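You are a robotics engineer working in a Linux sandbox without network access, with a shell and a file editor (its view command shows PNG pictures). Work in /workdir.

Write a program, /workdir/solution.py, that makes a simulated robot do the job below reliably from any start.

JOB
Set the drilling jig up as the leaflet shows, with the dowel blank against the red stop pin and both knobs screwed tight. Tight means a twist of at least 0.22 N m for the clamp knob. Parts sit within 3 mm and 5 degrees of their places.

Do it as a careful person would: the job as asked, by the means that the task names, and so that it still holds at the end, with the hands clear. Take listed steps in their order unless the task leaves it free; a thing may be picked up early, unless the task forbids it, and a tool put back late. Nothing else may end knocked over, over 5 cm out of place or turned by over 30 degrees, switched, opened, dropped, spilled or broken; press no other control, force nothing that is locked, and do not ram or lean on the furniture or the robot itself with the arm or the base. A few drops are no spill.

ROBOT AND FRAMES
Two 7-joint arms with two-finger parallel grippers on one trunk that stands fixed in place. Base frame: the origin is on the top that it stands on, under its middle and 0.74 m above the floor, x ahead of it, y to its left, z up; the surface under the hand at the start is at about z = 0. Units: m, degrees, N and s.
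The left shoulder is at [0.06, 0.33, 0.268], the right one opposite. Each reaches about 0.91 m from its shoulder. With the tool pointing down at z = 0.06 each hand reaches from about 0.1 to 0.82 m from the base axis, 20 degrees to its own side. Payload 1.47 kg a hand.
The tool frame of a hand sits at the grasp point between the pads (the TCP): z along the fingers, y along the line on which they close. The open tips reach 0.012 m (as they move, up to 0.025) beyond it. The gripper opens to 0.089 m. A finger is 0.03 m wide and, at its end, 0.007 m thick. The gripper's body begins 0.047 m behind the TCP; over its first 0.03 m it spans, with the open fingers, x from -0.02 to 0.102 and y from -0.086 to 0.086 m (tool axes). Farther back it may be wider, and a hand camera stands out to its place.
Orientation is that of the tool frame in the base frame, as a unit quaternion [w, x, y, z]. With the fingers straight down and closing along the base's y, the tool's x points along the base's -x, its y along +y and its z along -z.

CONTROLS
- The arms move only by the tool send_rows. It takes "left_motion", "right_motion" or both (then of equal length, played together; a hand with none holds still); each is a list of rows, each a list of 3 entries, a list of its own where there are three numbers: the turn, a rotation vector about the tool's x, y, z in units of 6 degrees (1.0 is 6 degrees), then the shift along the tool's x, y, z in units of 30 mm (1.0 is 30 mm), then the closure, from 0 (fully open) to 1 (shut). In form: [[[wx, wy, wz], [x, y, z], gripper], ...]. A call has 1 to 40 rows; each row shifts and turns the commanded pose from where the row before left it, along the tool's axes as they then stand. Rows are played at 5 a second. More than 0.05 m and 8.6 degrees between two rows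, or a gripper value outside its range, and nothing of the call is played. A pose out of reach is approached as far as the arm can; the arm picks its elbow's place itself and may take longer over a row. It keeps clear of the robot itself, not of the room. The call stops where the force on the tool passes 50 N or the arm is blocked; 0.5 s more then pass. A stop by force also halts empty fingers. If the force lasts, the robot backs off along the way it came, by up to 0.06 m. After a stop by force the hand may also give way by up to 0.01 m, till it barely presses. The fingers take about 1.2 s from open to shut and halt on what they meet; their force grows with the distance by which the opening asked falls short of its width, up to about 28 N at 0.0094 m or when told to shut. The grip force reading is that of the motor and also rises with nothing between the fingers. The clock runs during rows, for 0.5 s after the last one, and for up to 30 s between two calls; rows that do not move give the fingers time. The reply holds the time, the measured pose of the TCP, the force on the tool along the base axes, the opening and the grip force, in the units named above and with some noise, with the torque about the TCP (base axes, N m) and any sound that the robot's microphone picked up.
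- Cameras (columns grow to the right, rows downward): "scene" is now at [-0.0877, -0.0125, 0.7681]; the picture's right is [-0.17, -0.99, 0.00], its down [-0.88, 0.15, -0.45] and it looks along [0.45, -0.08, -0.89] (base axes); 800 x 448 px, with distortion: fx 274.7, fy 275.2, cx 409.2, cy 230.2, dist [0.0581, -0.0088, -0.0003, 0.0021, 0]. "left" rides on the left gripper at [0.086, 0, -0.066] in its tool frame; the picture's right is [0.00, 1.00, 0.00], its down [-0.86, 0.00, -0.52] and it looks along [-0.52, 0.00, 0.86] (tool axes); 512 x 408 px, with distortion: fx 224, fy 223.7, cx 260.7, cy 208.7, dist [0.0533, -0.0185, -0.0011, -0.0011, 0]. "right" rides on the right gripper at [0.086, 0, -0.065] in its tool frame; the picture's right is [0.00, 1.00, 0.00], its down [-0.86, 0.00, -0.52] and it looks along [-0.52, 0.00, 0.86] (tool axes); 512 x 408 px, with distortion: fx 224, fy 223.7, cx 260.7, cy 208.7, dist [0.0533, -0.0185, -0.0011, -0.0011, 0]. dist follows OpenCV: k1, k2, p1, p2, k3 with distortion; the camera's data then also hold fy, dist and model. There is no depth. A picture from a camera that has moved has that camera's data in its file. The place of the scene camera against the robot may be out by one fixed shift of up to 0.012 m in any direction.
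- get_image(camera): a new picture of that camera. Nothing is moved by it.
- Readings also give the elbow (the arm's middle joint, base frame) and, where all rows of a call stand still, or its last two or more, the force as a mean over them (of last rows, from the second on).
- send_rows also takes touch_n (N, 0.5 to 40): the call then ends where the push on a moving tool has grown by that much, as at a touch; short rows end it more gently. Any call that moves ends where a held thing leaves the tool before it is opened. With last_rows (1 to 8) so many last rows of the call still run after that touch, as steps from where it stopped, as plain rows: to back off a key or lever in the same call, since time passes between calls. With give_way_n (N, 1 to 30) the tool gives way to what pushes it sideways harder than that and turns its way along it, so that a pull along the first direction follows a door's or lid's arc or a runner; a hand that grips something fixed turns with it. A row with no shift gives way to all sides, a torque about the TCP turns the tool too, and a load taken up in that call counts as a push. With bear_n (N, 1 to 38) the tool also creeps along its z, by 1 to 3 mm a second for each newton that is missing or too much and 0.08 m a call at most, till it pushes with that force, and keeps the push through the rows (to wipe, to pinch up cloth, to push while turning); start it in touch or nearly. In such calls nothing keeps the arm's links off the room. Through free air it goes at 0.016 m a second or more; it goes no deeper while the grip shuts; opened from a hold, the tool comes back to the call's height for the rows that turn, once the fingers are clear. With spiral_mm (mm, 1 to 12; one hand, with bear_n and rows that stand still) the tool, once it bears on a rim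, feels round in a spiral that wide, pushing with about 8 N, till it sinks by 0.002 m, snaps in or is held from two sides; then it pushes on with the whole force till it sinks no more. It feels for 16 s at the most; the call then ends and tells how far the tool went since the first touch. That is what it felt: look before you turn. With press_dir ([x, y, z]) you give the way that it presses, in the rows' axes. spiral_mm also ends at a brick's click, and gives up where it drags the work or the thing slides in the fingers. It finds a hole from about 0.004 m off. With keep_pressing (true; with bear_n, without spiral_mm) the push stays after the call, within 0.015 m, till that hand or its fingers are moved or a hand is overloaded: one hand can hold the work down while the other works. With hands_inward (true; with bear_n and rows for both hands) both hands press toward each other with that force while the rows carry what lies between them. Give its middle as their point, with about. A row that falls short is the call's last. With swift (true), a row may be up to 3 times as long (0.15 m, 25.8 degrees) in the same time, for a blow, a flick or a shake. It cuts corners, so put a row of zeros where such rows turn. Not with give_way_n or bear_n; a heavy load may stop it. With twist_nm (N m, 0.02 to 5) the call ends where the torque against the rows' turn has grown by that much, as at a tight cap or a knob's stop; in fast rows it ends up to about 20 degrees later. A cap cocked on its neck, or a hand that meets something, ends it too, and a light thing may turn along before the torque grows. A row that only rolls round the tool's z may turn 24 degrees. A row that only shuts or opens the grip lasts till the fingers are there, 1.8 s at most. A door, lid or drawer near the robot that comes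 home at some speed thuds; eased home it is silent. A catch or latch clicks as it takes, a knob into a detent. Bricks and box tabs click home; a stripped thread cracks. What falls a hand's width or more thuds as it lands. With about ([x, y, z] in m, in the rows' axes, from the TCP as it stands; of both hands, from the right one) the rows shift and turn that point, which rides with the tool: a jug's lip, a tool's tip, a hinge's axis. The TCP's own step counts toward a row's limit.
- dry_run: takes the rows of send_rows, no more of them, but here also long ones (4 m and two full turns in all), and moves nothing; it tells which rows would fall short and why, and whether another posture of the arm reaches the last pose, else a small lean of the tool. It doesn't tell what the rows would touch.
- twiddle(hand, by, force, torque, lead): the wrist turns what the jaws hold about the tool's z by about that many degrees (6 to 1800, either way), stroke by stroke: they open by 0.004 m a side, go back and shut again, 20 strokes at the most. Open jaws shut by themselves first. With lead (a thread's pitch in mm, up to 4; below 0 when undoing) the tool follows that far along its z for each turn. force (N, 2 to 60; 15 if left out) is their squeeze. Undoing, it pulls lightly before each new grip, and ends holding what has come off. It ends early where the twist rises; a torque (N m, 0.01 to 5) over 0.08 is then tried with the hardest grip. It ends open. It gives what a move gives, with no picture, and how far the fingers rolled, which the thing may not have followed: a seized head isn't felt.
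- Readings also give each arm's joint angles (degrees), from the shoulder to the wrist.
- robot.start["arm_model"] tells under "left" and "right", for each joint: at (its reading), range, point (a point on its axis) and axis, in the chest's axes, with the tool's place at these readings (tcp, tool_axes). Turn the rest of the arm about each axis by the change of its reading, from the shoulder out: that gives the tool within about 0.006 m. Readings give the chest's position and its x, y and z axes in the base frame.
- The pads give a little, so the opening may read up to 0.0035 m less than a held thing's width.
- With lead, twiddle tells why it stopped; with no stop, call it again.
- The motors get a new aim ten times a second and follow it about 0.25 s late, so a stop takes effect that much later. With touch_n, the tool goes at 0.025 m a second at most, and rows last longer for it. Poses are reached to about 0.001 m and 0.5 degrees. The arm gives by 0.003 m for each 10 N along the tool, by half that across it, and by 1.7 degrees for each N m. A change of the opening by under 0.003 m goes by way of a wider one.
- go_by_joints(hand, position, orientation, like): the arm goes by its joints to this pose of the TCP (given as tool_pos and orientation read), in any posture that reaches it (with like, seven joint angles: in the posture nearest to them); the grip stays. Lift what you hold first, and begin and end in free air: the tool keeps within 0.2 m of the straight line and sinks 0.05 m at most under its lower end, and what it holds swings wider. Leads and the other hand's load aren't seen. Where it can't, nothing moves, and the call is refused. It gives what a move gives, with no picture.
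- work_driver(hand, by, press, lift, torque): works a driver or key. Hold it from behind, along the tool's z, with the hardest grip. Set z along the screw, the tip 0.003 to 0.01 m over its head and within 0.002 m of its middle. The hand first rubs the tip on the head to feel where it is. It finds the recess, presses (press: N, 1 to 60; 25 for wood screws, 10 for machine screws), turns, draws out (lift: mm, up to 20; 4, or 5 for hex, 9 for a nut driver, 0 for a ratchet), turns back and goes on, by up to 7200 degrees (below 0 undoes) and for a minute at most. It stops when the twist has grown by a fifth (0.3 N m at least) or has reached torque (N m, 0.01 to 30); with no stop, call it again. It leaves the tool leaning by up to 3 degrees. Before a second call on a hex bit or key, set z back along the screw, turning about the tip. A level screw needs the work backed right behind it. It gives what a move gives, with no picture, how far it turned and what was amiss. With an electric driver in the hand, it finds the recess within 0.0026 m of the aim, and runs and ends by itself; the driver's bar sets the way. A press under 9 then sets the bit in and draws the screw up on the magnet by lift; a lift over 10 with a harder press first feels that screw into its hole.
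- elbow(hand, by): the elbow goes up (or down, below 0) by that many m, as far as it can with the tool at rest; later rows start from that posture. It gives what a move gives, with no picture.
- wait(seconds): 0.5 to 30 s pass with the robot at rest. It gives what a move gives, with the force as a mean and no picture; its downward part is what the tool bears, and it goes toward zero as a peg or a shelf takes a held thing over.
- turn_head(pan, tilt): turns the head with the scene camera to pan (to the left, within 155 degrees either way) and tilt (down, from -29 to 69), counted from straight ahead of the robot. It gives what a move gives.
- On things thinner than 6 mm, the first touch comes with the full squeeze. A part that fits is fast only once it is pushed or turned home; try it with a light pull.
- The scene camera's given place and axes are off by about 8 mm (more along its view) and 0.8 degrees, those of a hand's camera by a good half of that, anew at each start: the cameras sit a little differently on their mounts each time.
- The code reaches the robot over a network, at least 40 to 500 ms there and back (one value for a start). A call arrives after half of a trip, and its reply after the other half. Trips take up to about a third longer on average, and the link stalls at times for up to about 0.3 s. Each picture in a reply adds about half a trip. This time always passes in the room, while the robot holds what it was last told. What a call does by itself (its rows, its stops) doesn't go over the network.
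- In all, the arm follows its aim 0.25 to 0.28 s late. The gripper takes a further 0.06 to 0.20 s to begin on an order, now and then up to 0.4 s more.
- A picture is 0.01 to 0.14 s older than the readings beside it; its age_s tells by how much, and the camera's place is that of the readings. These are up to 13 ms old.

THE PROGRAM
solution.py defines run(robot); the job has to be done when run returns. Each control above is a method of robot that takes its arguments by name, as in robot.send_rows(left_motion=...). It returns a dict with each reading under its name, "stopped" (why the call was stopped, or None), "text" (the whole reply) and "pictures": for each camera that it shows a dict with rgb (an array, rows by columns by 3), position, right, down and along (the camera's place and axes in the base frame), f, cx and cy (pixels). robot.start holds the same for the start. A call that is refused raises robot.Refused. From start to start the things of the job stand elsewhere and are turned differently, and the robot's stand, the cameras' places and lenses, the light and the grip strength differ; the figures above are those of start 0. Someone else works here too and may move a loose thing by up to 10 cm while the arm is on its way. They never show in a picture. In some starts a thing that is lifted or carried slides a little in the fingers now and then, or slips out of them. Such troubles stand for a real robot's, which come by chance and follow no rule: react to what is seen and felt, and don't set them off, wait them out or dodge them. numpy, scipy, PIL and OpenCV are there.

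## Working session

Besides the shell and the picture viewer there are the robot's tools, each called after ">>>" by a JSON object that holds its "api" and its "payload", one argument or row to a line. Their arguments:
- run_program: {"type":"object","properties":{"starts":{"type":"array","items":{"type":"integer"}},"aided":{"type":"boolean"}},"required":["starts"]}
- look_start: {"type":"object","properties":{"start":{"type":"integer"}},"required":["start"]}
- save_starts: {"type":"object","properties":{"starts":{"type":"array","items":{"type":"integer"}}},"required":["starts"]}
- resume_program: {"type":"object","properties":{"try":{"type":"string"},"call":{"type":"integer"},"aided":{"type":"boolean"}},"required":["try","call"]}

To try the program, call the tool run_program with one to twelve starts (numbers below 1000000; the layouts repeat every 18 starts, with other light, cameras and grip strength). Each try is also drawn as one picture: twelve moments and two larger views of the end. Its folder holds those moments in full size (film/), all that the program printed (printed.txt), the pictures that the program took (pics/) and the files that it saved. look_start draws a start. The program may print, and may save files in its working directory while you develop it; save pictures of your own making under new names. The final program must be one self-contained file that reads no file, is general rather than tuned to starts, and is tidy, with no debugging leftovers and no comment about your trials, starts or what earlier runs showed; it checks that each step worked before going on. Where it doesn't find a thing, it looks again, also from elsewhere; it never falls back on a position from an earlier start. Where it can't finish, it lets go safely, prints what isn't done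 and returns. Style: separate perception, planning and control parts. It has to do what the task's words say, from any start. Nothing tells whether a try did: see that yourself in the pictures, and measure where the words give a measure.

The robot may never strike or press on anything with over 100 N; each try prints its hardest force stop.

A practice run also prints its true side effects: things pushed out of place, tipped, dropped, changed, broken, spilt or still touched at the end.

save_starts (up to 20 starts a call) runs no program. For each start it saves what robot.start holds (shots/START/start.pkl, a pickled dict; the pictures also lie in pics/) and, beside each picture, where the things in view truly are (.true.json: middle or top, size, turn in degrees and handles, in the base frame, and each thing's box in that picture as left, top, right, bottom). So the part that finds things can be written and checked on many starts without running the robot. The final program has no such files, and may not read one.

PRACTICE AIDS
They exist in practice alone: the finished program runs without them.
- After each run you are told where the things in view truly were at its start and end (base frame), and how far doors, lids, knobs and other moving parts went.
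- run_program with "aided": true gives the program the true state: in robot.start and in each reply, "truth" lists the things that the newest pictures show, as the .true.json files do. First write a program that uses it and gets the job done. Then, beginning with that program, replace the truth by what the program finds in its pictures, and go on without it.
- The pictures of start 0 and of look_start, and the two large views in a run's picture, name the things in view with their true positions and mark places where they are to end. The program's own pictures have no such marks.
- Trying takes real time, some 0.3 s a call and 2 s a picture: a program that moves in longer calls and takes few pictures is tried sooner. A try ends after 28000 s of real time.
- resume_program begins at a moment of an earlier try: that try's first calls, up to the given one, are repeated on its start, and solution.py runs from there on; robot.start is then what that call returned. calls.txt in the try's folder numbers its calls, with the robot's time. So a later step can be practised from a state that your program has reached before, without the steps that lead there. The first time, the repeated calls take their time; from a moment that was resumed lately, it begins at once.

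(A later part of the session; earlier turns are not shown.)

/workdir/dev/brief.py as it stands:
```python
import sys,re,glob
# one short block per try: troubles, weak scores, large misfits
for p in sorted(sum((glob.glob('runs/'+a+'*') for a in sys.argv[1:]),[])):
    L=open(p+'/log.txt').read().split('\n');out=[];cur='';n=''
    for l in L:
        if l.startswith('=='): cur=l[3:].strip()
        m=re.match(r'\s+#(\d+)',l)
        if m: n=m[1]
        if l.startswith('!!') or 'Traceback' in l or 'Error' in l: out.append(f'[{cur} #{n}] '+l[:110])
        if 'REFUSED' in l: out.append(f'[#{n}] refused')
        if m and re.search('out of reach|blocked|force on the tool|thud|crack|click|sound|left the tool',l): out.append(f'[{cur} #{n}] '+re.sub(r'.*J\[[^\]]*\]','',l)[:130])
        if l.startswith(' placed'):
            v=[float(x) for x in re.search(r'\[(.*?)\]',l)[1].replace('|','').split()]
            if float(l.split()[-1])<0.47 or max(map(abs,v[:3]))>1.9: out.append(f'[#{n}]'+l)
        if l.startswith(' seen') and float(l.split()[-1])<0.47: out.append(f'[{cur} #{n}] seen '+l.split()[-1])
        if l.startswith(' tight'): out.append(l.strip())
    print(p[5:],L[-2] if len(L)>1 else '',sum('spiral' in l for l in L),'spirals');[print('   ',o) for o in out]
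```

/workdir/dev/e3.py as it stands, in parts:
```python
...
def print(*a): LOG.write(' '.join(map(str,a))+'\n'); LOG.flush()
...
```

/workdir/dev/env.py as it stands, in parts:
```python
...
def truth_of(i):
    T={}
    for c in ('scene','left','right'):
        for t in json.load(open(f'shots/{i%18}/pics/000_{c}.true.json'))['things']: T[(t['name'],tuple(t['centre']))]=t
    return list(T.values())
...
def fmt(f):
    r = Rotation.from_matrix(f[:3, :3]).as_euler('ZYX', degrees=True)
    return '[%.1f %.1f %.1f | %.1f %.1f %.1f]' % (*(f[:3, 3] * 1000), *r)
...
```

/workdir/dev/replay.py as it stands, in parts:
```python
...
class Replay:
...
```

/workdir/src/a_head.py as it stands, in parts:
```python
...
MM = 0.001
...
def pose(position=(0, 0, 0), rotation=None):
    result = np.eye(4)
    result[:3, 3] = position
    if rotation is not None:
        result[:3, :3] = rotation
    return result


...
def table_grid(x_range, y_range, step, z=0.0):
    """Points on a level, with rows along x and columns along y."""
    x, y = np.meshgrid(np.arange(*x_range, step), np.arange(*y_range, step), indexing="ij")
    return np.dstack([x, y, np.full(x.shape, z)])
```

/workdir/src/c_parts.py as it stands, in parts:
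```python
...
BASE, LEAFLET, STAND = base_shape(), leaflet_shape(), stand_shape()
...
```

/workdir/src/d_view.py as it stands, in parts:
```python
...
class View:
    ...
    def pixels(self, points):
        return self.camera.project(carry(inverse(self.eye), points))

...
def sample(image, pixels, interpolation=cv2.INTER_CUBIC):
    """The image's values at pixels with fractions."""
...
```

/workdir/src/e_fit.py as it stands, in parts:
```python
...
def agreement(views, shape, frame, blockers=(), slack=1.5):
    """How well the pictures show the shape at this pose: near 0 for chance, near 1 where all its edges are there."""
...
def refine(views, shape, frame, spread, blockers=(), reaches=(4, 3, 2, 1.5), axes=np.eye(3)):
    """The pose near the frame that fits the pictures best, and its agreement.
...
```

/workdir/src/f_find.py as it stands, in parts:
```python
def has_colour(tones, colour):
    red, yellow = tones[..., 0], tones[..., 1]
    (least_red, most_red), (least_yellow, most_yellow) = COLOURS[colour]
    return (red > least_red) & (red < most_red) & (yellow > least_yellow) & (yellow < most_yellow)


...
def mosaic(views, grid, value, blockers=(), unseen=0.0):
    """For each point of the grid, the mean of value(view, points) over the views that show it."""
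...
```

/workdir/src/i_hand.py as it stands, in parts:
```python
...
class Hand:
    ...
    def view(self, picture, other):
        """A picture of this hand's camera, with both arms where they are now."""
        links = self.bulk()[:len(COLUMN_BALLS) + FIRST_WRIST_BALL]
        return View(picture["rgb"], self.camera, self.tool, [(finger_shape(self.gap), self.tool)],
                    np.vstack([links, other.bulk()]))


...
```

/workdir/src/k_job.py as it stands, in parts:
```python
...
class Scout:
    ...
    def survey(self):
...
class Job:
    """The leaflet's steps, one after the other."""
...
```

```bash
cd /workdir; cat src/k_job.py; cat dev/tail.py; cat dev/build.py
```

```text
# ======================================================================================================================
# The job
# ======================================================================================================================

# Where each hand looks first: the point from the jig's middle, and the tool's height and heading.
SURVEY = {"right": [(0.1, 0, 0.3, 0), (0, 0, 0.17, -90), (0, 0, 0.17, -20), (0, 0, 0.17, 50), (0, -0.05, 0.3, 90),
                    (0.08, -0.27, 0.3, 90), (-0.1, -0.27, 0.3, 0), (-0.1, 0, 0.3, 0)],
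          "left": [(-0.05, 0.25, 0.3, 0), (0.12, 0.25, 0.3, 0), (0, 0.05, 0.3, 90), (0, 0, 0.17, 70),
                   (0, 0, 0.17, -20), (0, 0, 0.17, -110)]}


class Scout:
    """Takes the hands' cameras round the table, and keeps the room up to date with what they show."""

    def __init__(self, crew):
        self.crew, self.room = crew, crew.room

    def tour(self, hand, rise=0.0):
        found = [self.crew.look_at(hand, self.room.base[:2, 3] + (x, y), height + rise, heading)
                 for x, y, height, heading in SURVEY[hand.side]]
        return [view for view in found if view]

    def glance(self):
        """Finds the jig, the leaflets and the wall roughly, before the arms move."""
        crew, room = self.crew, self.room
        for turn in (None, (-10, 55), (-35, 55), (15, 60), (0, 69)):
            if turn:
                crew.right.call("turn_head", pan=turn[0], tilt=turn[1])
            views = [crew.look(crew.right), crew.look(crew.left), crew.look_from_head()]
            room.base = find_base(views)
            if room.base is not None:
                room.leaflets = find_leaflets(views)
                reached = min(y - radius for _, y, _, radius in crew.right.bulk())
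                room.wall = find_wall(views[:1], room.base, room.fixtures()) or reached - 2 * room.doubt
                return
        raise Trouble("the jig is nowhere to be seen")

    def measure(self, hand, base_known):
        """Pictures from a tour of the hand, which also serve to set its camera and the jig's place right."""
        views = []
        for rise in (0.0, 0.04, 0.08):
            views += self.tour(hand, rise)
            base = calibrate(views, self.room.base, base_known) if views else None
            if base is not None:
                self.room.base = base
                return views
        raise Trouble(f"the {hand.side} camera doesn't show the jig well enough")

    def survey(self):
        crew, room = self.crew, self.room
        self.glance()
        views = self.measure(crew.right, False)
        room.wall, room.doubt = find_wall(views, room.base, room.fixtures()) or room.wall, 0.0
        views += self.measure(crew.left, True)
        room.leaflets = find_leaflets(views) or room.leaflets
        for kind in dict.fromkeys(part.kind for part in room.parts):
            found = find_parts(views, kind, kind.lying(level=kind.perch * MM), room.area, room.things())
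            dbg(' found', kind.name, *[fmt(f) + ' %.2f' % s for f, s in found[:3]])  #dbg
            frames = [frame for frame, score in found if score > kind.sure]
            for part, frame in zip([part for part in room.parts if part.kind is kind], frames):
                part.frame = frame
                self.note_holder(part, views)

    def note_holder(self, part, views):
        """Adds the rest under the dowel, or the stand round the pin, to the things in the room."""
        kind, room, below = part.kind, self.room, upright(*part.frame[:2, 3], 0, yaw_of(part.frame))
        if kind.perch and abs(part.frame[2, 3] - kind.perch * MM) < 1 * MM:
            room.holders[kind] = ((DOWEL_REST, below) if kind is DOWEL else
                                  (PIN_STAND.shape, pinpoint(views, PIN_STAND, below, 0.003, np.pi, room.things())[0]))

    def around(self, point, turns):
        """Pictures of a point, from headings that are turned by these angles from the arm's own."""
        views = []
        for hand in sorted(self.crew.hands.values(), key=lambda hand: np.linalg.norm(hand.tool[:3, 3] - point)):
            bearing = np.arctan2(*(point - hand.arm.shoulder)[1::-1]) / DEG
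            for turn in turns[len(views):]:
                views += filter(None, [self.crew.look_at(hand, point, 0.2, bearing + turn, 9)])
        return views

    def spot(self, part, views, area):
        """Looks for the part in the pictures: on the table in any way it may lie, and else on the jig."""
        kind, room, blockers = part.kind, self.room, self.room.things(part)
        rests = [kind.lying(level=level * MM) for level in {kind.perch, 0}] + list(map(kind.lying, kind.tumbles))
        frame, score = find_anyhow(views, kind, rests, area, blockers)
        jig = carry(room.base, BASE.corners)[:, :2]
        jig = tuple(zip(np.maximum(jig.min(0), np.min(area, 1)), np.minimum(jig.max(0), np.max(area, 1))))
        if (frame is None or room.over_jig(frame[:3, 3])) and all(high > low + 0.02 for low, high in jig):
            rests = [kind.lying(level=level * MM) for level in {PLATE_TOP, part.seat[2], part.entry}]
            rests += [kind.lying(tumble, PLATE_TOP * MM) for tumble in kind.tumbles]
            frame = find_anyhow(views, kind, rests, jig, blockers)[0]
        part.frame = frame
        if frame is not None:
            self.note_holder(part, views)
        return frame is not None

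    def seek(self, part):
        """Finds a part again: where it was last known to be, and else all over the table."""
        crew, room = self.crew, self.room
        if part.trail is not None:
            views = self.around(part.trail, (-50, 50))
            if room.over_jig(part.trail) and self.confirm(part, views):
                return
            area = tuple((max(middle - 0.17, low), min(middle + 0.17, high))
                         for middle, (low, high) in zip(part.trail, room.area))
            part.trail = None
            if views and self.spot(part, views, area):
                return
        if not self.spot(part, self.tour(crew.right) + self.tour(crew.left), room.area):
            raise Trouble(f"the {part.kind.name} is nowhere to be seen")

    def sits(self, part, views, seat):
        """Whether the pictures show the part within 3 mm and 5 degrees of the seat."""
        frame, score = find_seated(views, part.kind, seat, self.room.things(part))
        distance, angle = separation(frame, seat)
        dbg(' placed', part.kind.name, fmt(inverse(seat) @ frame), round(score, 2))  #dbg
        return score > 0.36 and distance < 3 * MM and (angle if part.kind.period > 90 else tilt_of(frame)) < 5 * DEG

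    def confirm(self, part, views):
        """Counts the part as seated if the pictures show it there; a knob, if it is at the start of its thread."""
        seat = self.room.seat(part)
        if part.kind is KNOB:
            seat[2, 3] = (THREAD_START - PITCH / 2) * MM
        if views and self.sits(part, views, seat):
            part.frame, part.seated = seat, True
        return part.seated


class Fitter:
    """Moves one part with one hand, as a transfer lays down."""

    def __init__(self, crew, part, transfer):
        self.crew, self.room, self.hand = crew, crew.room, crew.hands[transfer.side]
        self.part, self.kind, self.transfer = part, part.kind, transfer

    def approach(self):
        start = self.transfer.start
        self.crew.make_way(self.hand, [*start.postures, *self.transfer.goal.postures])
        self.hand.open_to(start.opening)
        self.crew.go(self.hand, start.postures[0])

    def reach_down(self, tool):
        """Lowers the open hand from straight above to this pose."""
        hand = self.hand
        hand.glide(shifted(tool, (hand.aim[2, 3] - tool[2, 3]) * UP))
        if hand.feel(tool, 4 * MM, 5):
            raise Trouble(f"the {hand.side} hand met something on its way to the {self.kind.name}")

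    def pick(self):
        hand, part, kind, transfer = self.hand, self.part, self.kind, self.transfer
        self.approach()
        above, view, expected = hand.aim, self.crew.look(hand), transfer.start.frame
        frame, score = pinpoint([view], kind, expected, 0.006, turn_step(kind.shape), self.room.things(part))
        dbg(' seen', fmt(frame), fmt(inverse(expected) @ frame), round(score, 2))  #dbg
        part.lose(expected[:3, 3])
        if score < kind.sure - (0.14 if separation(frame, expected)[0] < 2.5 * MM else 0):
            raise Trouble(f"the {kind.name} isn't where it was")
        tool = frame @ inverse(transfer.grip)
        self.reach_down(tool)
        if not hand.shut_on(transfer.width):
            raise Trouble(f"the {hand.side} hand missed the {kind.name}")
        hand.load, hand.grip, hand.width = part, inverse(hand.tool) @ frame, hand.gap
        hand.grip[1, 3] = transfer.grip[1, 3]
        transfer.start.frame = frame
        hand.glide(shifted(hand.aim, (above[2, 3] - tool[2, 3]) * UP), 0.012)

    def check_grip(self):
        """Sees how the part sits in the fingers now, and tells whether that is still about as planned."""
        hand = self.hand
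        view = self.crew.look(hand)
        frame, score = find_in_hand(view, self.kind, view.tool @ hand.grip, ())
        hand.grip = inverse(view.tool) @ frame
        slide, swing = separation(hand.grip, self.transfer.grip)
        return slide < 0.012 and swing < 14 * DEG

    def lower(self, goal, entry):
        """Lowers the held part to the goal, feeling its way in from the entry's height, and tells if it got there."""
        hand = self.hand

        def tool_at(height):
            return shifted(goal, (height - goal[2, 3]) * UP) @ inverse(hand.grip)

        def height():
            dbg('   at', np.round((inverse(goal) @ hand.tool @ hand.grip)[:3, 3] / MM, 1), 'entry', round((entry - goal[2, 3]) / MM, 1))  #dbg
            return (hand.tool @ hand.grip)[2, 3]

        hand.glide(tool_at(max(height(), entry + 8 * MM)))
        if hand.feel(tool_at(entry + 5 * MM), 4 * MM, 4):
            return False
        target = tool_at(goal[2, 3] - 8 * MM)
        for wiggles_left in (2, 1, 0):
            hand.feel(target, 1.2 * MM, 3)
            if height() < goal[2, 3] + min(2 * MM, entry - goal[2, 3] - 2.5 * MM) or not wiggles_left:
                break
            hand.wiggle()
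            target = shifted(hand.aim, (target[2, 3] - hand.aim[2, 3]) * UP)
            if height() < goal[2, 3] + 1 * MM:
                break
        return height() < goal[2, 3] + 2 * MM

    def insert(self):
        """Puts the held part in its seat."""
        hand, seat = self.hand, self.transfer.goal.frame
        for _ in range(3):
            if not self.check_grip():
                raise Trouble(f"the {self.kind.name} has slid in the {hand.side} hand")
            if self.kind is DOWEL:
                done = self.lay_against_pin(seat)
            elif self.kind is KNOB:
                done = self.start_thread(seat)
            else:
                done = self.lower(seat, self.part.entry * MM)
            if done:
                return
            self.crew.withdraw(hand)
        raise Trouble(f"the {self.kind.name} won't go into its seat")

    def lay_against_pin(self, seat):
        hand, lengthwise = self.hand, self.room.base[:3, 0]
        if not self.lower(shifted(seat, 4 * MM * lengthwise), self.part.entry * MM):
            return False
        hand.glide(shifted(hand.aim, 0.7 * MM * UP))
        return hand.feel(shifted(hand.aim, -14 * MM * lengthwise), 0.6 * MM, 3)

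    def start_thread(self, seat):
        """Sets the knob on its stud, turns it under a light push, and tries with a light pull that it has caught."""
        hand = self.hand
        if not self.lower(shifted(seat, (THREAD_START * MM - seat[2, 3]) * UP), STUD_TOP * MM):
            return False
        start = hand.aim
        hand.screw((hand.tool @ hand.grip)[:3, 3], self.transfer.goal.stroke, 8 * DEG, bear_n=4, twist_nm=SNUG)
        turned = hand.aim
        hand.glide(shifted(turned, 3.5 * MM * UP))
        caught = hand.reading("wrist_force")[2] < -3
        hand.glide(turned if caught else shifted(start, 0.012 * UP))
        return caught

    def set_down(self, goal):
        """Puts the held part down on the table, or back where it came from."""
        hand, in_stand = self.hand, self.kind is PIN and tilt_of(goal) < 5 * DEG
        self.check_grip()
        if not self.lower(goal, goal[2, 3] + (12 if in_stand else 5) * MM):
            raise Trouble(f"something is in the way of the {self.kind.name}")
        self.crew.release(hand)
        self.crew.withdraw(hand)
        self.part.frame = goal

    def deliver(self):
        """Takes the held part to its goal, or else back. Gives pictures of it if it has been put in its seat."""
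        crew, hand, transfer = self.crew, self.hand, self.transfer
        try:
            crew.go(hand, transfer.goal.postures[0])
            if not transfer.to_seat:
                self.set_down(transfer.goal.frame)
                return []
            self.insert()
        except Trouble:
            if hand.load is not None:
                crew.withdraw(hand)
                crew.go(hand, transfer.start.postures[0])
                self.set_down(transfer.start.frame)
            raise
        crew.release(hand)
        near = crew.look(hand)
        crew.withdraw(hand)
        return [near, crew.look(hand)]

    def tighten(self):
        """Runs the knob down its stud stroke by stroke, then turns it slowly until the twist says it is tight."""
        hand, stand, width = self.hand, self.transfer.start, self.transfer.width
        stud, tool = stand.frame[:3, 3], stand.frame @ inverse(self.transfer.grip)
        self.approach()
        self.reach_down(tool)
        twists, turned = [], 0.0
        while turned < 2 * np.pi * ((THREAD_START - self.part.seat[2]) / PITCH + 2):
            if not hand.shut_on(width):
                raise Trouble(f"the {hand.side} hand missed the {self.kind.name}")
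            if twists:
                preload = float(np.clip(hand.reading("ft_torque")[2], -0.2, 0.2))
                stopped = hand.screw(stud, min(stand.stroke, 56 * DEG), 1.5 * DEG, twist_nm=twists.pop(0) - preload)
                if stopped and "torque" in stopped:
                    break
            elif stopped := hand.screw(stud, stand.stroke, 8 * DEG, twist_nm=SNUG):
                twists = list(TIGHT)
            turned += separation(hand.tool, tool)[1]
            hand.open_to(width + 0.009)
            hand.roll_back(tool)
        else:
            raise Trouble(f"the {self.kind.name} doesn't come tight")
        dbg(' tight after', round(turned / 2 / np.pi, 2), 'turns')  #dbg
        hand.open_to(width + 0.009)
        near = self.crew.look(hand)
        self.crew.withdraw(hand)
        return [near, self.crew.look(hand)]


# Twists (N m): the one at which a knob has met its washer, and those tried next, all well over the 0.22 asked for.
SNUG, TIGHT = 0.12, (0.4, 0.36, 0.32, 0.3)


class Job:
    """The leaflet's steps, one after the other."""

    def __init__(self, robot):
        self.room = Room()
        self.crew = Crew(robot, self.room)
        self.scout = Scout(self.crew)
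        self.balked = []  # the hands and tool poses that came to nothing

    def mover(self, part):
        hands = self.crew.hands
        return Mover(self.room, part, {side: hands[side].arm for side in hands},
                     {side: hands[side].joints for side in hands}, self.balked)

    def advance(self, part):
        """Brings the part one transfer nearer to its seat."""
        if part.frame is None:
            return self.scout.seek(part)
        transfer = self.mover(part).best()
        if transfer is None:
            part.lose(part.frame[:3, 3])
            raise Trouble(f"no hand can take the {part.kind.name} to its place")
        fitter, balks = Fitter(self.crew, part, transfer), len(self.balked)
        self.balked += transfer.holds()
        fitter.pick()
        self.scout.confirm(part, fitter.deliver())
        if part.frame is None:
            raise Trouble(f"the {part.kind.name} doesn't show in its seat")
        del self.balked[balks:]

    def tighten(self, part):
        transfer = self.mover(part).turning()
        if transfer is None:
            raise Trouble(f"no hand can turn the {part.kind.name}")
        self.balked += transfer.holds()
        views, seat = Fitter(self.crew, part, transfer).tighten(), self.room.seat(part)
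        if not (self.scout.sits(part, views, seat) or self.scout.sits(part, self.scout.around(seat[:3, 3], (-50, 50)), seat)):
            raise Trouble(f"the {part.kind.name} is stuck above its washer")
        part.frame, part.tight = seat, True

    def persist(self, step, done, tries):
        """Does a step until it is done, with the hands freed after each trouble."""
        for _ in range(tries):
            if done():
                return
            dbg('==', checkpoint(self), next((part.kind.name for part in self.room.parts if not part.done), ''))  #dbg
            try:
                step()
            except Trouble as trouble:
                print(f"{trouble}; trying again")
                dbg('!!', trouble)  #dbg
                self.crew.free_hands()
        if not done():
            raise Trouble("too many tries came to nothing")

    def run(self):
        try:
            if not restore(self):  #dbg
             self.scout.survey()
            for part in self.room.parts:
                self.persist(lambda: self.advance(part), lambda: part.seated, 12)
                self.persist(lambda: self.tighten(part), lambda: part.done, 3)
                self.balked.clear()
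        except Trouble as trouble:
            print(f"Giving up: {trouble}.")
        self.crew.park()
        undone = [part.kind.name + (" (not tight)" if part.seated else "") for part in self.room.parts if not part.done]
        print("Not done: " + ", ".join(undone) + "." if undone else "The jig is set up, and both knobs are tight.")


def run(robot):
    Job(robot).run()


# ---- development only: recording of calls and log ----
import pickle as _pickle, time as _time, traceback as _tb
np.set_printoptions(precision=2, suppress=True, linewidth=200)
_FILES = {}
def dbg(*a):
    if 'log' in _FILES: _FILES['log'].write(' '.join(map(str, a)) + '\n'); _FILES['log'].flush()
    elif _FILES.get('echo'): print(*a)
def fmt(f):
    import warnings; warnings.filterwarnings('ignore', 'Gimbal')
    r = Rotation.from_matrix(f[:3, :3]).as_euler('ZYX', degrees=True)
    return '[%.1f %.1f %.1f | %.1f %.1f %.1f]' % (*(f[:3, 3] * 1000), *r)
def _pack(reply):
    out = dict(reply)
    out['pictures'] = {c: dict(p, rgb=cv2.imencode('.png', np.asarray(p['rgb']))[1].tobytes()) for c, p in reply.get('pictures', {}).items()}
    return out
class _Recorder:
    def __init__(self, robot):
        self.robot, self.start, self.Refused, self.n = robot, robot.start, robot.Refused, 0
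        if _STATE is not None: self.start, self.n = _STATE['start'], _STATE['n']
        self.first = dict(self.start, pictures={c: dict(p, rgb=np.zeros((2, 2, 3), np.uint8)) for c, p in self.start['pictures'].items()})
        self.file = open('calls.pkl', 'wb'); _pickle.dump(('start', {}, _pack(self.start)), self.file)
        self.cpu = _time.process_time()
    def __getattr__(self, name):
        def control(**k):
            self.n += 1
            cpu = _time.process_time() - self.cpu
            try: r = getattr(self.robot, name)(**k)
            except self.Refused as e:
                _pickle.dump((name, k, str(e)), self.file); self.file.flush(); dbg('  #%d' % self.n, name, 'REFUSED', e, np.round(k.get('like', []))); raise
            _pickle.dump((name, k, _pack(r)), self.file); self.file.flush()
            side = k.get('hand') or k.get('camera') or ('left' if 'left_motion' in k else 'right')
            o = {a: b for a, b in k.items() if a not in ('press_dir', 'hand', 'camera', 'left_motion', 'right_motion', 'position', 'orientation', 'like')}
            line = '  #%d %s %s' % (self.n, name[:5], side[0].upper())
            if cpu > 1: line += ' cpu%.0f' % cpu
            if side + '_tool_pos' in r:
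                q = r[side + '_orientation']
                J = np.array(r[side + '_joint angles'])
                line += ' t%.0f %s gap%.1f F%s M%s J%s' % (r['time_s'], fmt(pose(r[side + '_tool_pos'], Rotation.from_quat(q[1:] + q[:1]).as_matrix())), r[side + '_finger_gap'] * 1000, r[side + '_wrist_force'], r[side + '_ft_torque'], np.round(J).astype(int).tolist())
                if 'like' in k and np.abs(J - k['like']).max() > 6: line += ' OFF%s' % np.round(J - k['like'])
                if side + '_motion' in k: line += ' n%d' % len(k[side + '_motion'])
            line = line.replace(', ', ' ')
            notes = [l.split('; the commanded')[0] for l in r['text'].split('\n') if 'joints allow' not in l and not l.startswith(('left_', 'right_', 'time_s', 'chest', 'head pan'))] if name != 'get_image' else []
            notes = [l.replace('the force on the tool changed by as much as was asked', 'TOUCH').replace('stopped in ', '').replace(' (left hand)', '').replace(' (right hand)', '') for l in notes]
            dbg(line, str(o).replace("'", '')[:70] if o else '', *notes)
            self.cpu = _time.process_time()
            return r
        return control
def checkpoint(job):
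    r, n = job.room, job.crew.robot.n
    _pickle.dump(dict(n=n, start=job.crew.robot.first, base=r.base, wall=r.wall, leaflets=r.leaflets, holders={k.name: f for k, (s, f) in r.holders.items()},
        parts=[(p.frame, p.seated, p.trail, p.tight) for p in r.parts], hands={s: (h.camera.mount, h.closure) for s, h in job.crew.hands.items()}), open('state_%d.pkl' % n, 'wb'))
    return n
def restore(job):
    if _STATE is None: return False
    r, S = job.room, _STATE
    r.base, r.wall, r.leaflets, r.doubt = S['base'], S['wall'], S['leaflets'], 0.0
    r.holders = {k: (s, S['holders'][k.name]) for k, s in ((PIN, PIN_STAND.shape), (DOWEL, DOWEL_REST)) if k.name in S['holders']}
    for p, st in zip(r.parts, S['parts']):
        p.frame, p.seated, p.trail, p.tight = (tuple(st) + (False,))[:4]
        if isinstance(p.trail, tuple): p.trail = p.trail[0]
    job.crew.readings.update({k: v for k, v in job.crew.robot.robot.start.items() if k != 'pictures'})
    for s, h in job.crew.hands.items():
        h.camera.mount, h.closure = S['hands'][s]; h.aim = h.tool
    job.crew.right.rest(1)
    for h in job.crew.hands.values(): h.aim = h.tool
    return True
_run = run
def run(robot):
    _FILES['log'] = open('log.txt', 'w')
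    t = _time.time()
    try: _run(_Recorder(robot))
    except SystemExit as e: dbg('EXIT', e); print(e)
    except Exception: dbg(_tb.format_exc()); print(_tb.format_exc()[-300:])
    dbg('real s', round(_time.time() - t), 'cpu', round(_time.process_time()))
import glob,sys,re,base64
final='final' in sys.argv
extra=[a for a in sys.argv[1:] if a.endswith('.py')]
state=[a for a in sys.argv[1:] if a.endswith('.pkl')]
s=''.join(open(f).read() for f in sorted(glob.glob('src/*.py')))
if final:
    s=''.join(l for l in s.splitlines(True) if not l.rstrip().endswith('#dbg')).replace('\n             self.scout.survey()','\n            self.scout.survey()')
else:
    s+=''.join(open(f).read() for f in extra)+open('dev/tail.py').read()
    s+='import base64 as _b\n_STATE = '+('_pickle.loads(_b.b64decode(%r))\n'%base64.b64encode(open(state[0],'rb').read()) if state else 'None\n')
open('solution.py','w').write(s)
compile(s,'solution.py','exec')
print(len(s.splitlines()),'lines; longest',max(map(len,s.splitlines())))
```

```bash
cd /workdir; python3 dev/brief.py 015 | cut -c1-220 | head -120; cat dev/env.py; cat dev/replay.py; cat tmp/r1.py; cat dev/sub.py
```

```text
015_start100 real s 2713 cpu 823 5 spirals
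    [54 backer #61] !! the left hand missed the backer
    [69 backer #86] !! the left hand fell short of its place
    [#205] placed drill bushing [-0.7 0.7 0.9 | 0.0 -0.1 -0.0] 0.2
    [175 drill bushing #205] !! the drill bushing doesn't show in its seat
    [#212] placed drill bushing [-0.4 -0.5 -1.5 | -0.0 -0.5 0.2] 0.24
    [212 drill bushing #216] seen 0.09
    [212 drill bushing #216] !! the drill bushing isn't where it was
    [#223] placed drill bushing [-0.6 -0.4 -0.5 | 0.0 -0.8 -0.1] 0.24
    [223 drill bushing #223] !! no hand can take the drill bushing to its place
    [223 drill bushing #276] !! the drill bushing is nowhere to be seen
    [276 drill bushing #326] !! the drill bushing is nowhere to be seen
    [326 drill bushing #376] !! the drill bushing is nowhere to be seen
    [376 drill bushing #426] !! the drill bushing is nowhere to be seen
    [426 drill bushing #476] !! the drill bushing is nowhere to be seen
    [476 drill bushing #526] !! the drill bushing is nowhere to be seen
    [526 drill bushing #576] !! the drill bushing is nowhere to be seen
015_start101 real s 38 cpu 13 0 spirals
015_start103 real s 2600 cpu 662 1 spirals
    [#98] refused
    [#100] refused
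    [#101] refused
    [#102] refused
    [#103] refused
    [#105] refused
    [#128] refused
    [#155] refused
    [#157] refused
    [#158] refused
    [#159] refused
    [#160] refused
    [#162] refused
    [#163] refused
    [#164] refused
    [#165] refused
    [178 guide bridge #192] !! the guide bridge slipped out of the left hand
    [178 guide bridge #193]  n5  row 2: the held thing left the tool
    [#202] placed guide bridge [-2.4 -2.4 0.0 | -0.2 -0.6 -0.7] 0.04
    [193 guide bridge #262] !! the guide bridge is nowhere to be seen
    [262 guide bridge #322] !! the guide bridge is nowhere to be seen
    [322 guide bridge #382] !! the guide bridge is nowhere to be seen
    [382 guide bridge #442] !! the guide bridge is nowhere to be seen
    [442 guide bridge #502] !! the guide bridge is nowhere to be seen
    [502 guide bridge #562] !! the guide bridge is nowhere to be seen
    [562 guide bridge #622] !! the guide bridge is nowhere to be seen
    [622 guide bridge #682] !! the guide bridge is nowhere to be seen
    [682 guide bridge #742] !! the guide bridge is nowhere to be seen
    [742 guide bridge #802] !! the guide bridge is nowhere to be seen
    [802 guide bridge #862] !! the guide bridge is nowhere to be seen
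015_start105 real s 3267 cpu 1116 1 spirals
    [#174] placed drill bushing [0.2 0.1 0.2 | 0.0 0.4 0.2] 0.19
    [155 drill bushing #174] !! the drill bushing doesn't show in its seat
    [#181] placed drill bushing [0.1 0.3 -0.8 | 0.0 0.2 -0.1] 0.24
    [174 drill bushing #232] !! the drill bushing is nowhere to be seen
    [232 drill bushing #282] !! the drill bushing is nowhere to be seen
    [282 drill bushing #332] !! the drill bushing is nowhere to be seen
    [332 drill bushing #382] !! the drill bushing is nowhere to be seen
    [382 drill bushing #432] !! the drill bushing is nowhere to be seen
    [432 drill bushing #482] !! the drill bushing is nowhere to be seen
    [482 drill bushing #532] !! the drill bushing is nowhere to be seen
    [532 drill bushing #582] !! the drill bushing is nowhere to be seen
    [582 drill bushing #632] !! the drill bushing is nowhere to be seen
    [632 drill bushing #682] !! the drill bushing is nowhere to be seen
    [682 drill bushing #732] !! the drill bushing is nowhere to be seen
015_start108 real s 3079 cpu 964 2 spirals
    [74 tail cradle #80] seen 0.45
    [#177] placed drill bushing [0.1 1.1 -0.0 | -0.0 0.1 -0.6] 0.2
    [156 drill bushing #177] !! the drill bushing doesn't show in its seat
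    [#184] placed drill bushing [0.4 1.1 -0.4 | 0.0 -0.6 -0.7] 0.23
    [184 drill bushing #184] !! no hand can take the drill bushing to its place
    [#190] placed drill bushing [-0.3 1.2 -0.2 | 0.0 -0.1 -0.6] 0.24
    [184 drill bushing #237] !! the drill bushing is nowhere to be seen
    [237 drill bushing #287] !! the drill bushing is nowhere to be seen
    [287 drill bushing #337] !! the drill bushing is nowhere to be seen
    [337 drill bushing #387] !! the drill bushing is nowhere to be seen
    [387 drill bushing #437] !! the drill bushing is nowhere to be seen
    [437 drill bushing #487] !! the drill bushing is nowhere to be seen
    [487 drill bushing #537] !! the drill bushing is nowhere to be seen
    [537 drill bushing #587] !! the drill bushing is nowhere to be seen
    [587 drill bushing #637] !! the drill bushing is nowhere to be seen
015_start112 real s 573 cpu 137 2 spirals
    [73 tail cradle #81] !! the left hand missed the tail cradle
    [132 dowel blank #132] !! no hand can take the dowel blank to its place
    [139 dowel blank #139] !! no hand can take the dowel blank to its place
    [145 dowel blank #145] !! no hand can take the dowel blank to its place
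    [151 dowel blank #151] !! no hand can take the dowel blank to its place
    [157 dowel blank #157] !! no hand can take the dowel blank to its place
    [163 dowel blank #163] !! no hand can take the dowel blank to its place
015_start113 real s 3139 cpu 1011 2 spirals
    [54 backer #71] !! the left hand fell short of its place
    [#186] placed drill bushing [0.0 -0.7 0.8 | -0.0 0.1 0.1] 0.21
    [161 drill bushing #186] !! the drill bushing doesn't show in its seat
    [#193] placed drill bushing [-0.5 -1.0 -0.2 | -0.0 -0.1 0.2] 0.24
    [186 drill bushing #244] !! the drill bushing is nowhere to be seen
    [244 drill bushing #294] !! the drill bushing is nowhere to be seen
    [294 drill bushing #344] !! the drill bushing is nowhere to be seen
    [344 drill bushing #394] !! the drill bushing is nowhere to be seen
    [394 drill bushing #444] !! the drill bushing is nowhere to be seen
    [444 drill bushing #494] !! the drill bushing is nowhere to be seen
    [494 drill bushing #544] !! the drill bushing is nowhere to be seen
    [544 drill bushing #594] !! the drill bushing is nowhere to be seen
    [594 drill bushing #644] !! the drill bushing is nowhere to be seen
    [694 drill bushing #694] !! no hand can take the drill bushing to its place
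015_start115 real s 3045 cpu 973 3 spirals
    [70 tail cradle #75] seen 0.41
    [#169] refused
    [#181] placed drill bushing [-1.0 0.7 0.4 | -0.0 0.0 -0.4] 0.21
    [157 drill bushing #181] !! the drill bushing doesn't show in its seat
    [#188] placed drill bushing [-0.0 0.3 -0.6 | 0.0 -0.4 -0.2] 0.23
    [188 drill bushing #188] !! no hand can take the drill bushing to its place
    [188 drill bushing #242] !! the drill bushing is nowhere to be seen
    [242 drill bushing #292] !! the drill bushing is nowhere to be seen
    [292 drill bushing #342] !! the drill bushing is nowhere to be seen
    [342 drill bushing #392] !! the drill bushing is nowhere to be seen
    [392 drill bushing #442] !! the drill bushing is nowhere to be seen
    [442 drill bushing #492] !! the drill bushing is nowhere to be seen
    [492 drill bushing #542] !! the drill bushing is nowhere to be seen
    [542 drill bushing #592] !! the drill bushing is nowhere to be seen
    [592 drill bushing #642] !! the drill bushing is nowhere to be seen
import sys,glob,time,json;sys.path.insert(0,'dev')
from tools import sheet,pickle
for f in sorted(glob.glob('src/*.py')): exec(compile(open(f).read(),f,'exec'))
np.set_printoptions(precision=3,suppress=True,linewidth=170)
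def tool_of(r,h):
    q=r[h+'_orientation'];return pose(r[h+'_tool_pos'],Rotation.from_quat(q[1:]+q[:1]).as_matrix())
def truth_of(i):
    T={}
    for c in ('scene','left','right'):
        for t in json.load(open(f'shots/{i%18}/pics/000_{c}.true.json'))['things']: T[(t['name'],tuple(t['centre']))]=t
    return list(T.values())
def draw(im,v,shape,frame,col=(0,255,0),blockers=(),scale=1,lo=(0,0)):
    for p in (v.edges(shape,frame,blockers)[1]-lo+0.5)*scale-0.5: cv2.circle(im,tuple((p*16).astype(int)),14,col,-1,cv2.LINE_AA,4)
def overlay(v,shape,frame,h=320,blockers=(),pad=14):
    px=v.pixels(carry(frame,shape.corners))
    lo=np.clip(px.min(0)-pad,0,(500,396)).astype(int);hi=np.maximum(px.max(0)+pad,lo+10).astype(int)
    im=v.rgb[lo[1]:hi[1],lo[0]:hi[0]].astype(np.uint8);scale=h/max(im.shape[:2])
    im=cv2.resize(im,None,fx=scale,fy=scale,interpolation=cv2.INTER_CUBIC);draw(im,v,shape,frame,blockers=blockers,scale=scale,lo=lo)
    return im
def load_calls(path):
    out=[]
    with open(path+'/calls.pkl','rb') as f:
        while True:
            try: n,k,r=pickle.load(f)
            except EOFError: break
            if isinstance(r,dict):
                for p in r['pictures'].values(): p['rgb']=cv2.imdecode(np.frombuffer(p['rgb'],np.uint8),1)
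            out.append((n,k,r))
    return out
def load_views(path):
    C=load_calls(path);rd=dict(C[0][2])
    class Rb: pass
    H={s:Hand(Rb,rd,s) for s in('left','right')};V={'left':[],'right':[]}
    def mk(s,p,n):
        h=H[s];o=H['left' if s=='right' else 'right']
        v=View(p['rgb'],h.camera,h.tool,[(finger_shape(h.gap),h.tool)],np.vstack([h.arm.column,o.arm.column,h.arm.balls(h.joints,hand_balls(h.gap))[:14],o.arm.balls(o.joints,hand_balls(o.gap))]));v.n=n;v.truth=rd.get('truth');V[s].append(v)
    for s in H: mk(s,rd['pictures'][s],0)
    for i,(n,k,r) in enumerate(C[1:],1):
        if isinstance(r,dict):
            rd.update(r)
            if n=='get_image' and k['camera'] in H: mk(k['camera'],r['pictures'][k['camera']],i)
    return H,V,C
def fmt(f):
    r = Rotation.from_matrix(f[:3, :3]).as_euler('ZYX', degrees=True)
    return '[%.1f %.1f %.1f | %.1f %.1f %.1f]' % (*(f[:3, 3] * 1000), *r)
def dbg(*a): print(*a)
def start_views(s):
    out=[]
    M={h:ArmModel(s['arm_model'][h],np.array(s['chest position'])) for h in('left','right')}
    B={h:np.vstack([M[h].column,M[h].balls(np.array(s[h+'_joint angles'])*DEG,hand_balls(0.089))]) for h in M}
    for h in('left','right'):
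        T=tool_of(s,h);o='left' if h=='right' else 'right'
        out.append(View(s['pictures'][h]['rgb'],Camera(s['pictures'][h],T),T,[(finger_shape(0.089),T)],np.vstack([B[o],B[h][:20]])))
    out.append(View(s['pictures']['scene']['rgb'],Camera(s['pictures']['scene'],np.eye(4)),np.eye(4),[],np.vstack(list(B.values()))))
    return out
# replays a recorded try offline as long as the calls agree in kind
class Replay:
    class Refused(Exception): pass
    def __init__(s,path,echo=False): s.C=load_calls(path);s.start=s.C[0][2];s.n=0;s.echo=echo
    def __getattr__(s,name):
        def f(**k):
            s.n+=1
            if s.n>=len(s.C) or s.C[s.n][0]!=name: raise SystemExit(f'diverged at {s.n}: {name}')
            r=s.C[s.n][2]
            if isinstance(r,str): raise s.Refused(r)
            return r
        return f
exec(open('dev/env.py').read());exec(open('dev/replay.py').read())
restore=lambda j:False
job=Job(Replay('runs/015_start101'))
try: job.scout.survey()
except Trouble as e: print(e)
h=job.crew.right;room=job.room
print(fmt(h.tool),h.joints/DEG,[fmt(f) for f in room.leaflets],room.back)
P=Planner(h.arm,room.solids(None,passing=True),job.crew.left.bulk())
goal=np.array([38,1,0,103,0,75,38])*DEG
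for n,j in(('s',h.joints),('g',goal)):
    c=P.clearance(j,h.balls());print(n,c.min()*1000,c.argmin(),h.arm.balls(j,h.balls())[c.argmin()])
for t in np.linspace(0,1,13):
    j=h.joints+t*(goal-h.joints);c=P.clearance(j,h.balls());print(round(t,2),round(c.min()*1000),c.argmin(),h.arm.balls(j,h.balls())[c.argmin()])
def sub(p,*pairs):
    p='/workdir/'+p;s=open(p).read()
    for a,b in pairs:
        assert a in s,(p,a)
        s=s.replace(a,b)
    open(p,'w').write(s)
```

View /workdir/start0/pics/000_scene.png

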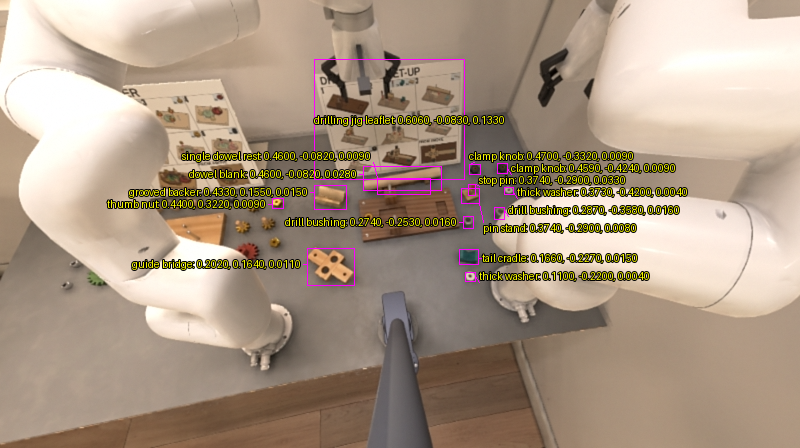

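```bash
cd /workdir; cp -r src src_bak3; cat > tmp/l1.py <<'EOF'
exec(open('dev/env.py').read());exec(open('dev/replay.py').read())
restore=lambda j:False
import os
_d=dbg
def dbg(*a): pass
for run in sorted(glob.glob('runs/015_*')):
    s=int(run.split('start')[1])
    job=Job(Replay(run)); rec=[]
    _fl=find_leaflets
    def find_leaflets(views):
        rec.append(list(views)); r=_fl(views); return r
    _fp=find_parts
    def find_parts(*a,**k): raise SystemExit
    try: job.scout.survey()
    except (Trouble,SystemExit) as e: pass
    find_leaflets=_fl; find_parts=_fp
    pickle.dump(None,open('/dev/null','wb'))
    print(run,'base',fmt(job.room.base),'truth',[(t['name'][:8],t['centre'][:2]) for t in truth_of(s) if 'leaflet' in t['name']])
    for views in rec:
        step=4*MM; grid=table_grid((0.25,0.7),(-1.0,1.0),step)
        def rises(view, points):
            table, paper = (sample(view.tones, view.pixels(points + (x * MM, 0, 0))) for x in (-9, 9))
            return (paper[:, 2] - table[:, 2] > 0.15) & has_colour(paper, "grey")
        foot = ndimage.maximum_filter1d(mosaic(views, grid, rises, unseen=0.3), 3, 0)
        inner, outer = (ndimage.uniform_filter1d(foot, round(width / step), 1) for width in (0.42, 0.54))
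        scores = ndimage.gaussian_filter(2 * inner - 0.54 / 0.42 * outer, 1.5)
        mx=(scores==ndimage.maximum_filter(scores,(7,61)))&(scores>0.3)
        out=[]
        for c in zip(*np.nonzero(mx)):
            f,a=refine(views, LEAFLET, pose(grid[c]), [4 * MM, 10 * MM, 0, 0, 0, 0.02], reaches=(8, 6, 4, 3))
            out.append('(%d,%d) s%.2f a%.2f'%(f[0,3]*1000,f[1,3]*1000,scores[c],agreement(views,LEAFLET,f,slack=3)))
        print('   ',len(views),*out,sep='  ')
EOF
python3 tmp/l1.py 2>&1 | cut -c1-260; python3 tmp/r1.py | tail -16
```

```text
runs/015_start100 base [334.9 -29.7 0.0 | -90.0 0.0 0.0] truth [('drilling', [0.617, -0.032])]
     3  (498,700) s0.31 a-0.01  (524,-31) s0.83 a0.74  (538,626) s0.76 a0.67  (622,-160) s0.41 a0.09  (640,695) s0.38 a0.13  (665,755) s0.32 a0.18
     14  (409,-77) s0.56 a0.33  (430,728) s0.38 a0.28  (457,293) s0.35 a0.11  (465,547) s0.34 a0.23  (485,719) s0.37 a0.15  (524,-33) s0.79 a0.79  (525,631) s0.42 a0.78  (560,619) s0.34 a0.02  (578,722) s0.31 a0.01  (597,-40) s0.32 a0.12
runs/015_start101 base [330.8 -29.7 0.0 | -89.8 0.0 0.0] truth [('drilling', [0.617, -0.032])]
     3  (340,1001) s0.35 a0.04  (418,997) s0.36 a0.05  (510,995) s0.33 a0.09  (517,-33) s0.71 a0.69  (532,636) s0.82 a0.75  (603,989) s0.46 a0.14  (617,-167) s0.37 a0.11  (634,716) s0.41 a0.33  (641,899) s0.36 a0.10
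runs/015_start103 base [235.1 -329.9 0.0 | -90.0 0.0 0.0] truth []
     3  (385,399) s0.31 a0.15  (419,-338) s0.70 a0.52  (422,351) s0.82 a0.58  (493,394) s0.33 a0.21  (488,699) s0.36 a0.17  (519,410) s0.32 a0.20  (546,-322) s0.35 a0.26  (615,525) s0.34 a0.33  (635,-27) s0.75 a0.36  (650,-601) s0.64 a0.18
     14  (310,-344) s0.45 a0.28  (364,252) s0.31 a0.23  (414,-339) s0.82 a0.80  (423,331) s0.33 a0.61  (484,-429) s0.33 a0.16  (594,-63) s0.44 a0.33  (595,-1001) s0.34 a0.17  (644,-691) s0.39 a0.05  (647,270) s0.32 a0.05
runs/015_start105 base [335.0 -80.1 0.0 | -90.1 0.0 0.0] truth [('drilling', [0.617, -0.082])]
     3  (331,938) s0.31 a-0.01  (410,920) s0.31 a-0.01  (523,-82) s0.82 a0.69  (531,596) s0.85 a0.72  (591,945) s0.32 a0.08  (618,-215) s0.43 a0.09  (633,661) s0.42 a0.40  (637,837) s0.32 a0.05
     14  (410,-128) s0.63 a0.33  (430,685) s0.33 a0.31  (465,502) s0.34 a0.25  (487,643) s0.32 a0.08  (524,-83) s0.77 a0.81  (525,581) s0.38 a0.70  (554,-286) s0.31 a0.09  (586,676) s0.30 a0.04  (609,-167) s0.34 a0.15
runs/015_start108 base [335.0 -79.9 0.0 | -90.1 0.0 0.0] truth [('drilling', [0.606, -0.083])]
     3  (513,-83) s0.86 a0.79  (537,583) s0.72 a0.67  (590,-135) s0.40 a0.14  (603,936) s0.32 a0.16  (643,668) s0.38 a0.36  (638,994) s0.32 a0.02  (643,832) s0.31 a0.12
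     14  (309,325) s0.30 a0.06  (409,-112) s0.63 a0.36  (430,692) s0.31 a0.30  (461,246) s0.38 a0.11  (466,501) s0.33 a0.24  (487,638) s0.32 a0.08  (513,-83) s0.72 a0.80  (527,581) s0.35 a0.73  (562,570) s0.30 a-0.00  (600,-190) s0.34 a0.20  (626,-66) s0.31 a0
runs/015_start112 base [335.1 -29.9 0.0 | -90.0 0.0 0.0] truth [('drilling', [0.613, -0.035])]
     3  (520,-33) s0.72 a0.50  (522,604) s0.67 a0.65  (602,-121) s0.36 a0.03  (615,823) s0.34 a0.06  (626,674) s0.36 a0.20  (634,-136) s0.34 a0.08
     14  (314,363) s0.42 a0.06  (410,-57) s0.53 a0.31  (432,723) s0.35 a0.23  (466,558) s0.34 a0.22  (487,701) s0.32 a0.07  (520,-24) s0.81 a0.74  (524,633) s0.37 a0.74  (561,627) s0.33 a0.01
runs/015_start113 base [335.1 -129.8 0.0 | -89.9 0.0 0.0] truth [('drilling', [0.617, -0.132])]
     3  (409,-165) s0.39 a0.17  (522,-132) s0.76 a0.60  (531,533) s0.71 a0.77  (595,-198) s0.36 a0.11  (628,-255) s0.30 a0.10  (636,612) s0.36 a0.36  (638,774) s0.33 a0.04
     14  (306,271) s0.30 a0.02  (412,-85) s0.56 a0.28  (432,632) s0.31 a0.28  (460,197) s0.42 a0.23  (466,455) s0.33 a0.20  (521,-133) s0.69 a0.75  (525,531) s0.36 a0.62  (605,-241) s0.37 a0.13
runs/015_start115 base [335.0 -130.2 0.0 | -90.1 0.0 0.0] truth [('drilling', [0.617, -0.132])]
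     3  (416,904) s0.31 a0.02  (492,601) s0.33 a0.09  (505,907) s0.32 a0.05  (524,-132) s0.88 a0.61  (535,538) s0.76 a0.74  (606,898) s0.36 a0.16  (625,613) s0.34 a0.17  (616,-231) s0.40 a0.05  (643,530) s0.35 a0.16
     14  (305,270) s0.32 a0.02  (409,-153) s0.39 a0.33  (429,635) s0.36 a0.31  (461,239) s0.38 a0.13  (484,598) s0.35 a0.08  (523,-133) s0.78 a0.80  (525,531) s0.40 a0.79  (558,521) s0.36 a0.01  (597,-290) s0.42 a0.07
[379.6 -264.9 329.0 | 180.0 0.0 180.0] [  17.5  -29.9   -4.5  128.    -2.3   81.8 -166.1] ['[532.3 636.5 -0.0 | -1.5 0.0 -0.0]', '[517.8 -33.4 -0.0 | 0.3 0.0 0.0]'] 0.710775381622788
s -28.24658359152616 8 [-0.019 -0.43   0.545  0.048]
g 53.89810515224024 8 [ 0.147 -0.348  0.56   0.048]
0.0 -28 8 [-0.019 -0.43   0.545  0.048]
0.08 -26 8 [-0.003 -0.428  0.55   0.048]
0.17 -23 8 [ 0.012 -0.425  0.554  0.048]
0.25 -19 8 [ 0.027 -0.421  0.558  0.048]
0.33 -14 8 [ 0.042 -0.416  0.56   0.048]
0.42 -8 8 [ 0.056 -0.41   0.563  0.048]
0.5 -2 8 [ 0.071 -0.404  0.564  0.048]
0.58 6 8 [ 0.085 -0.396  0.565  0.048]
0.67 14 8 [ 0.098 -0.388  0.565  0.048]
0.75 23 8 [ 0.112 -0.379  0.565  0.048]
0.83 33 8 [ 0.124 -0.369  0.564  0.048]
0.92 43 8 [ 0.136 -0.359  0.562  0.048]
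1.0 54 8 [ 0.147 -0.348  0.56   0.048]
```

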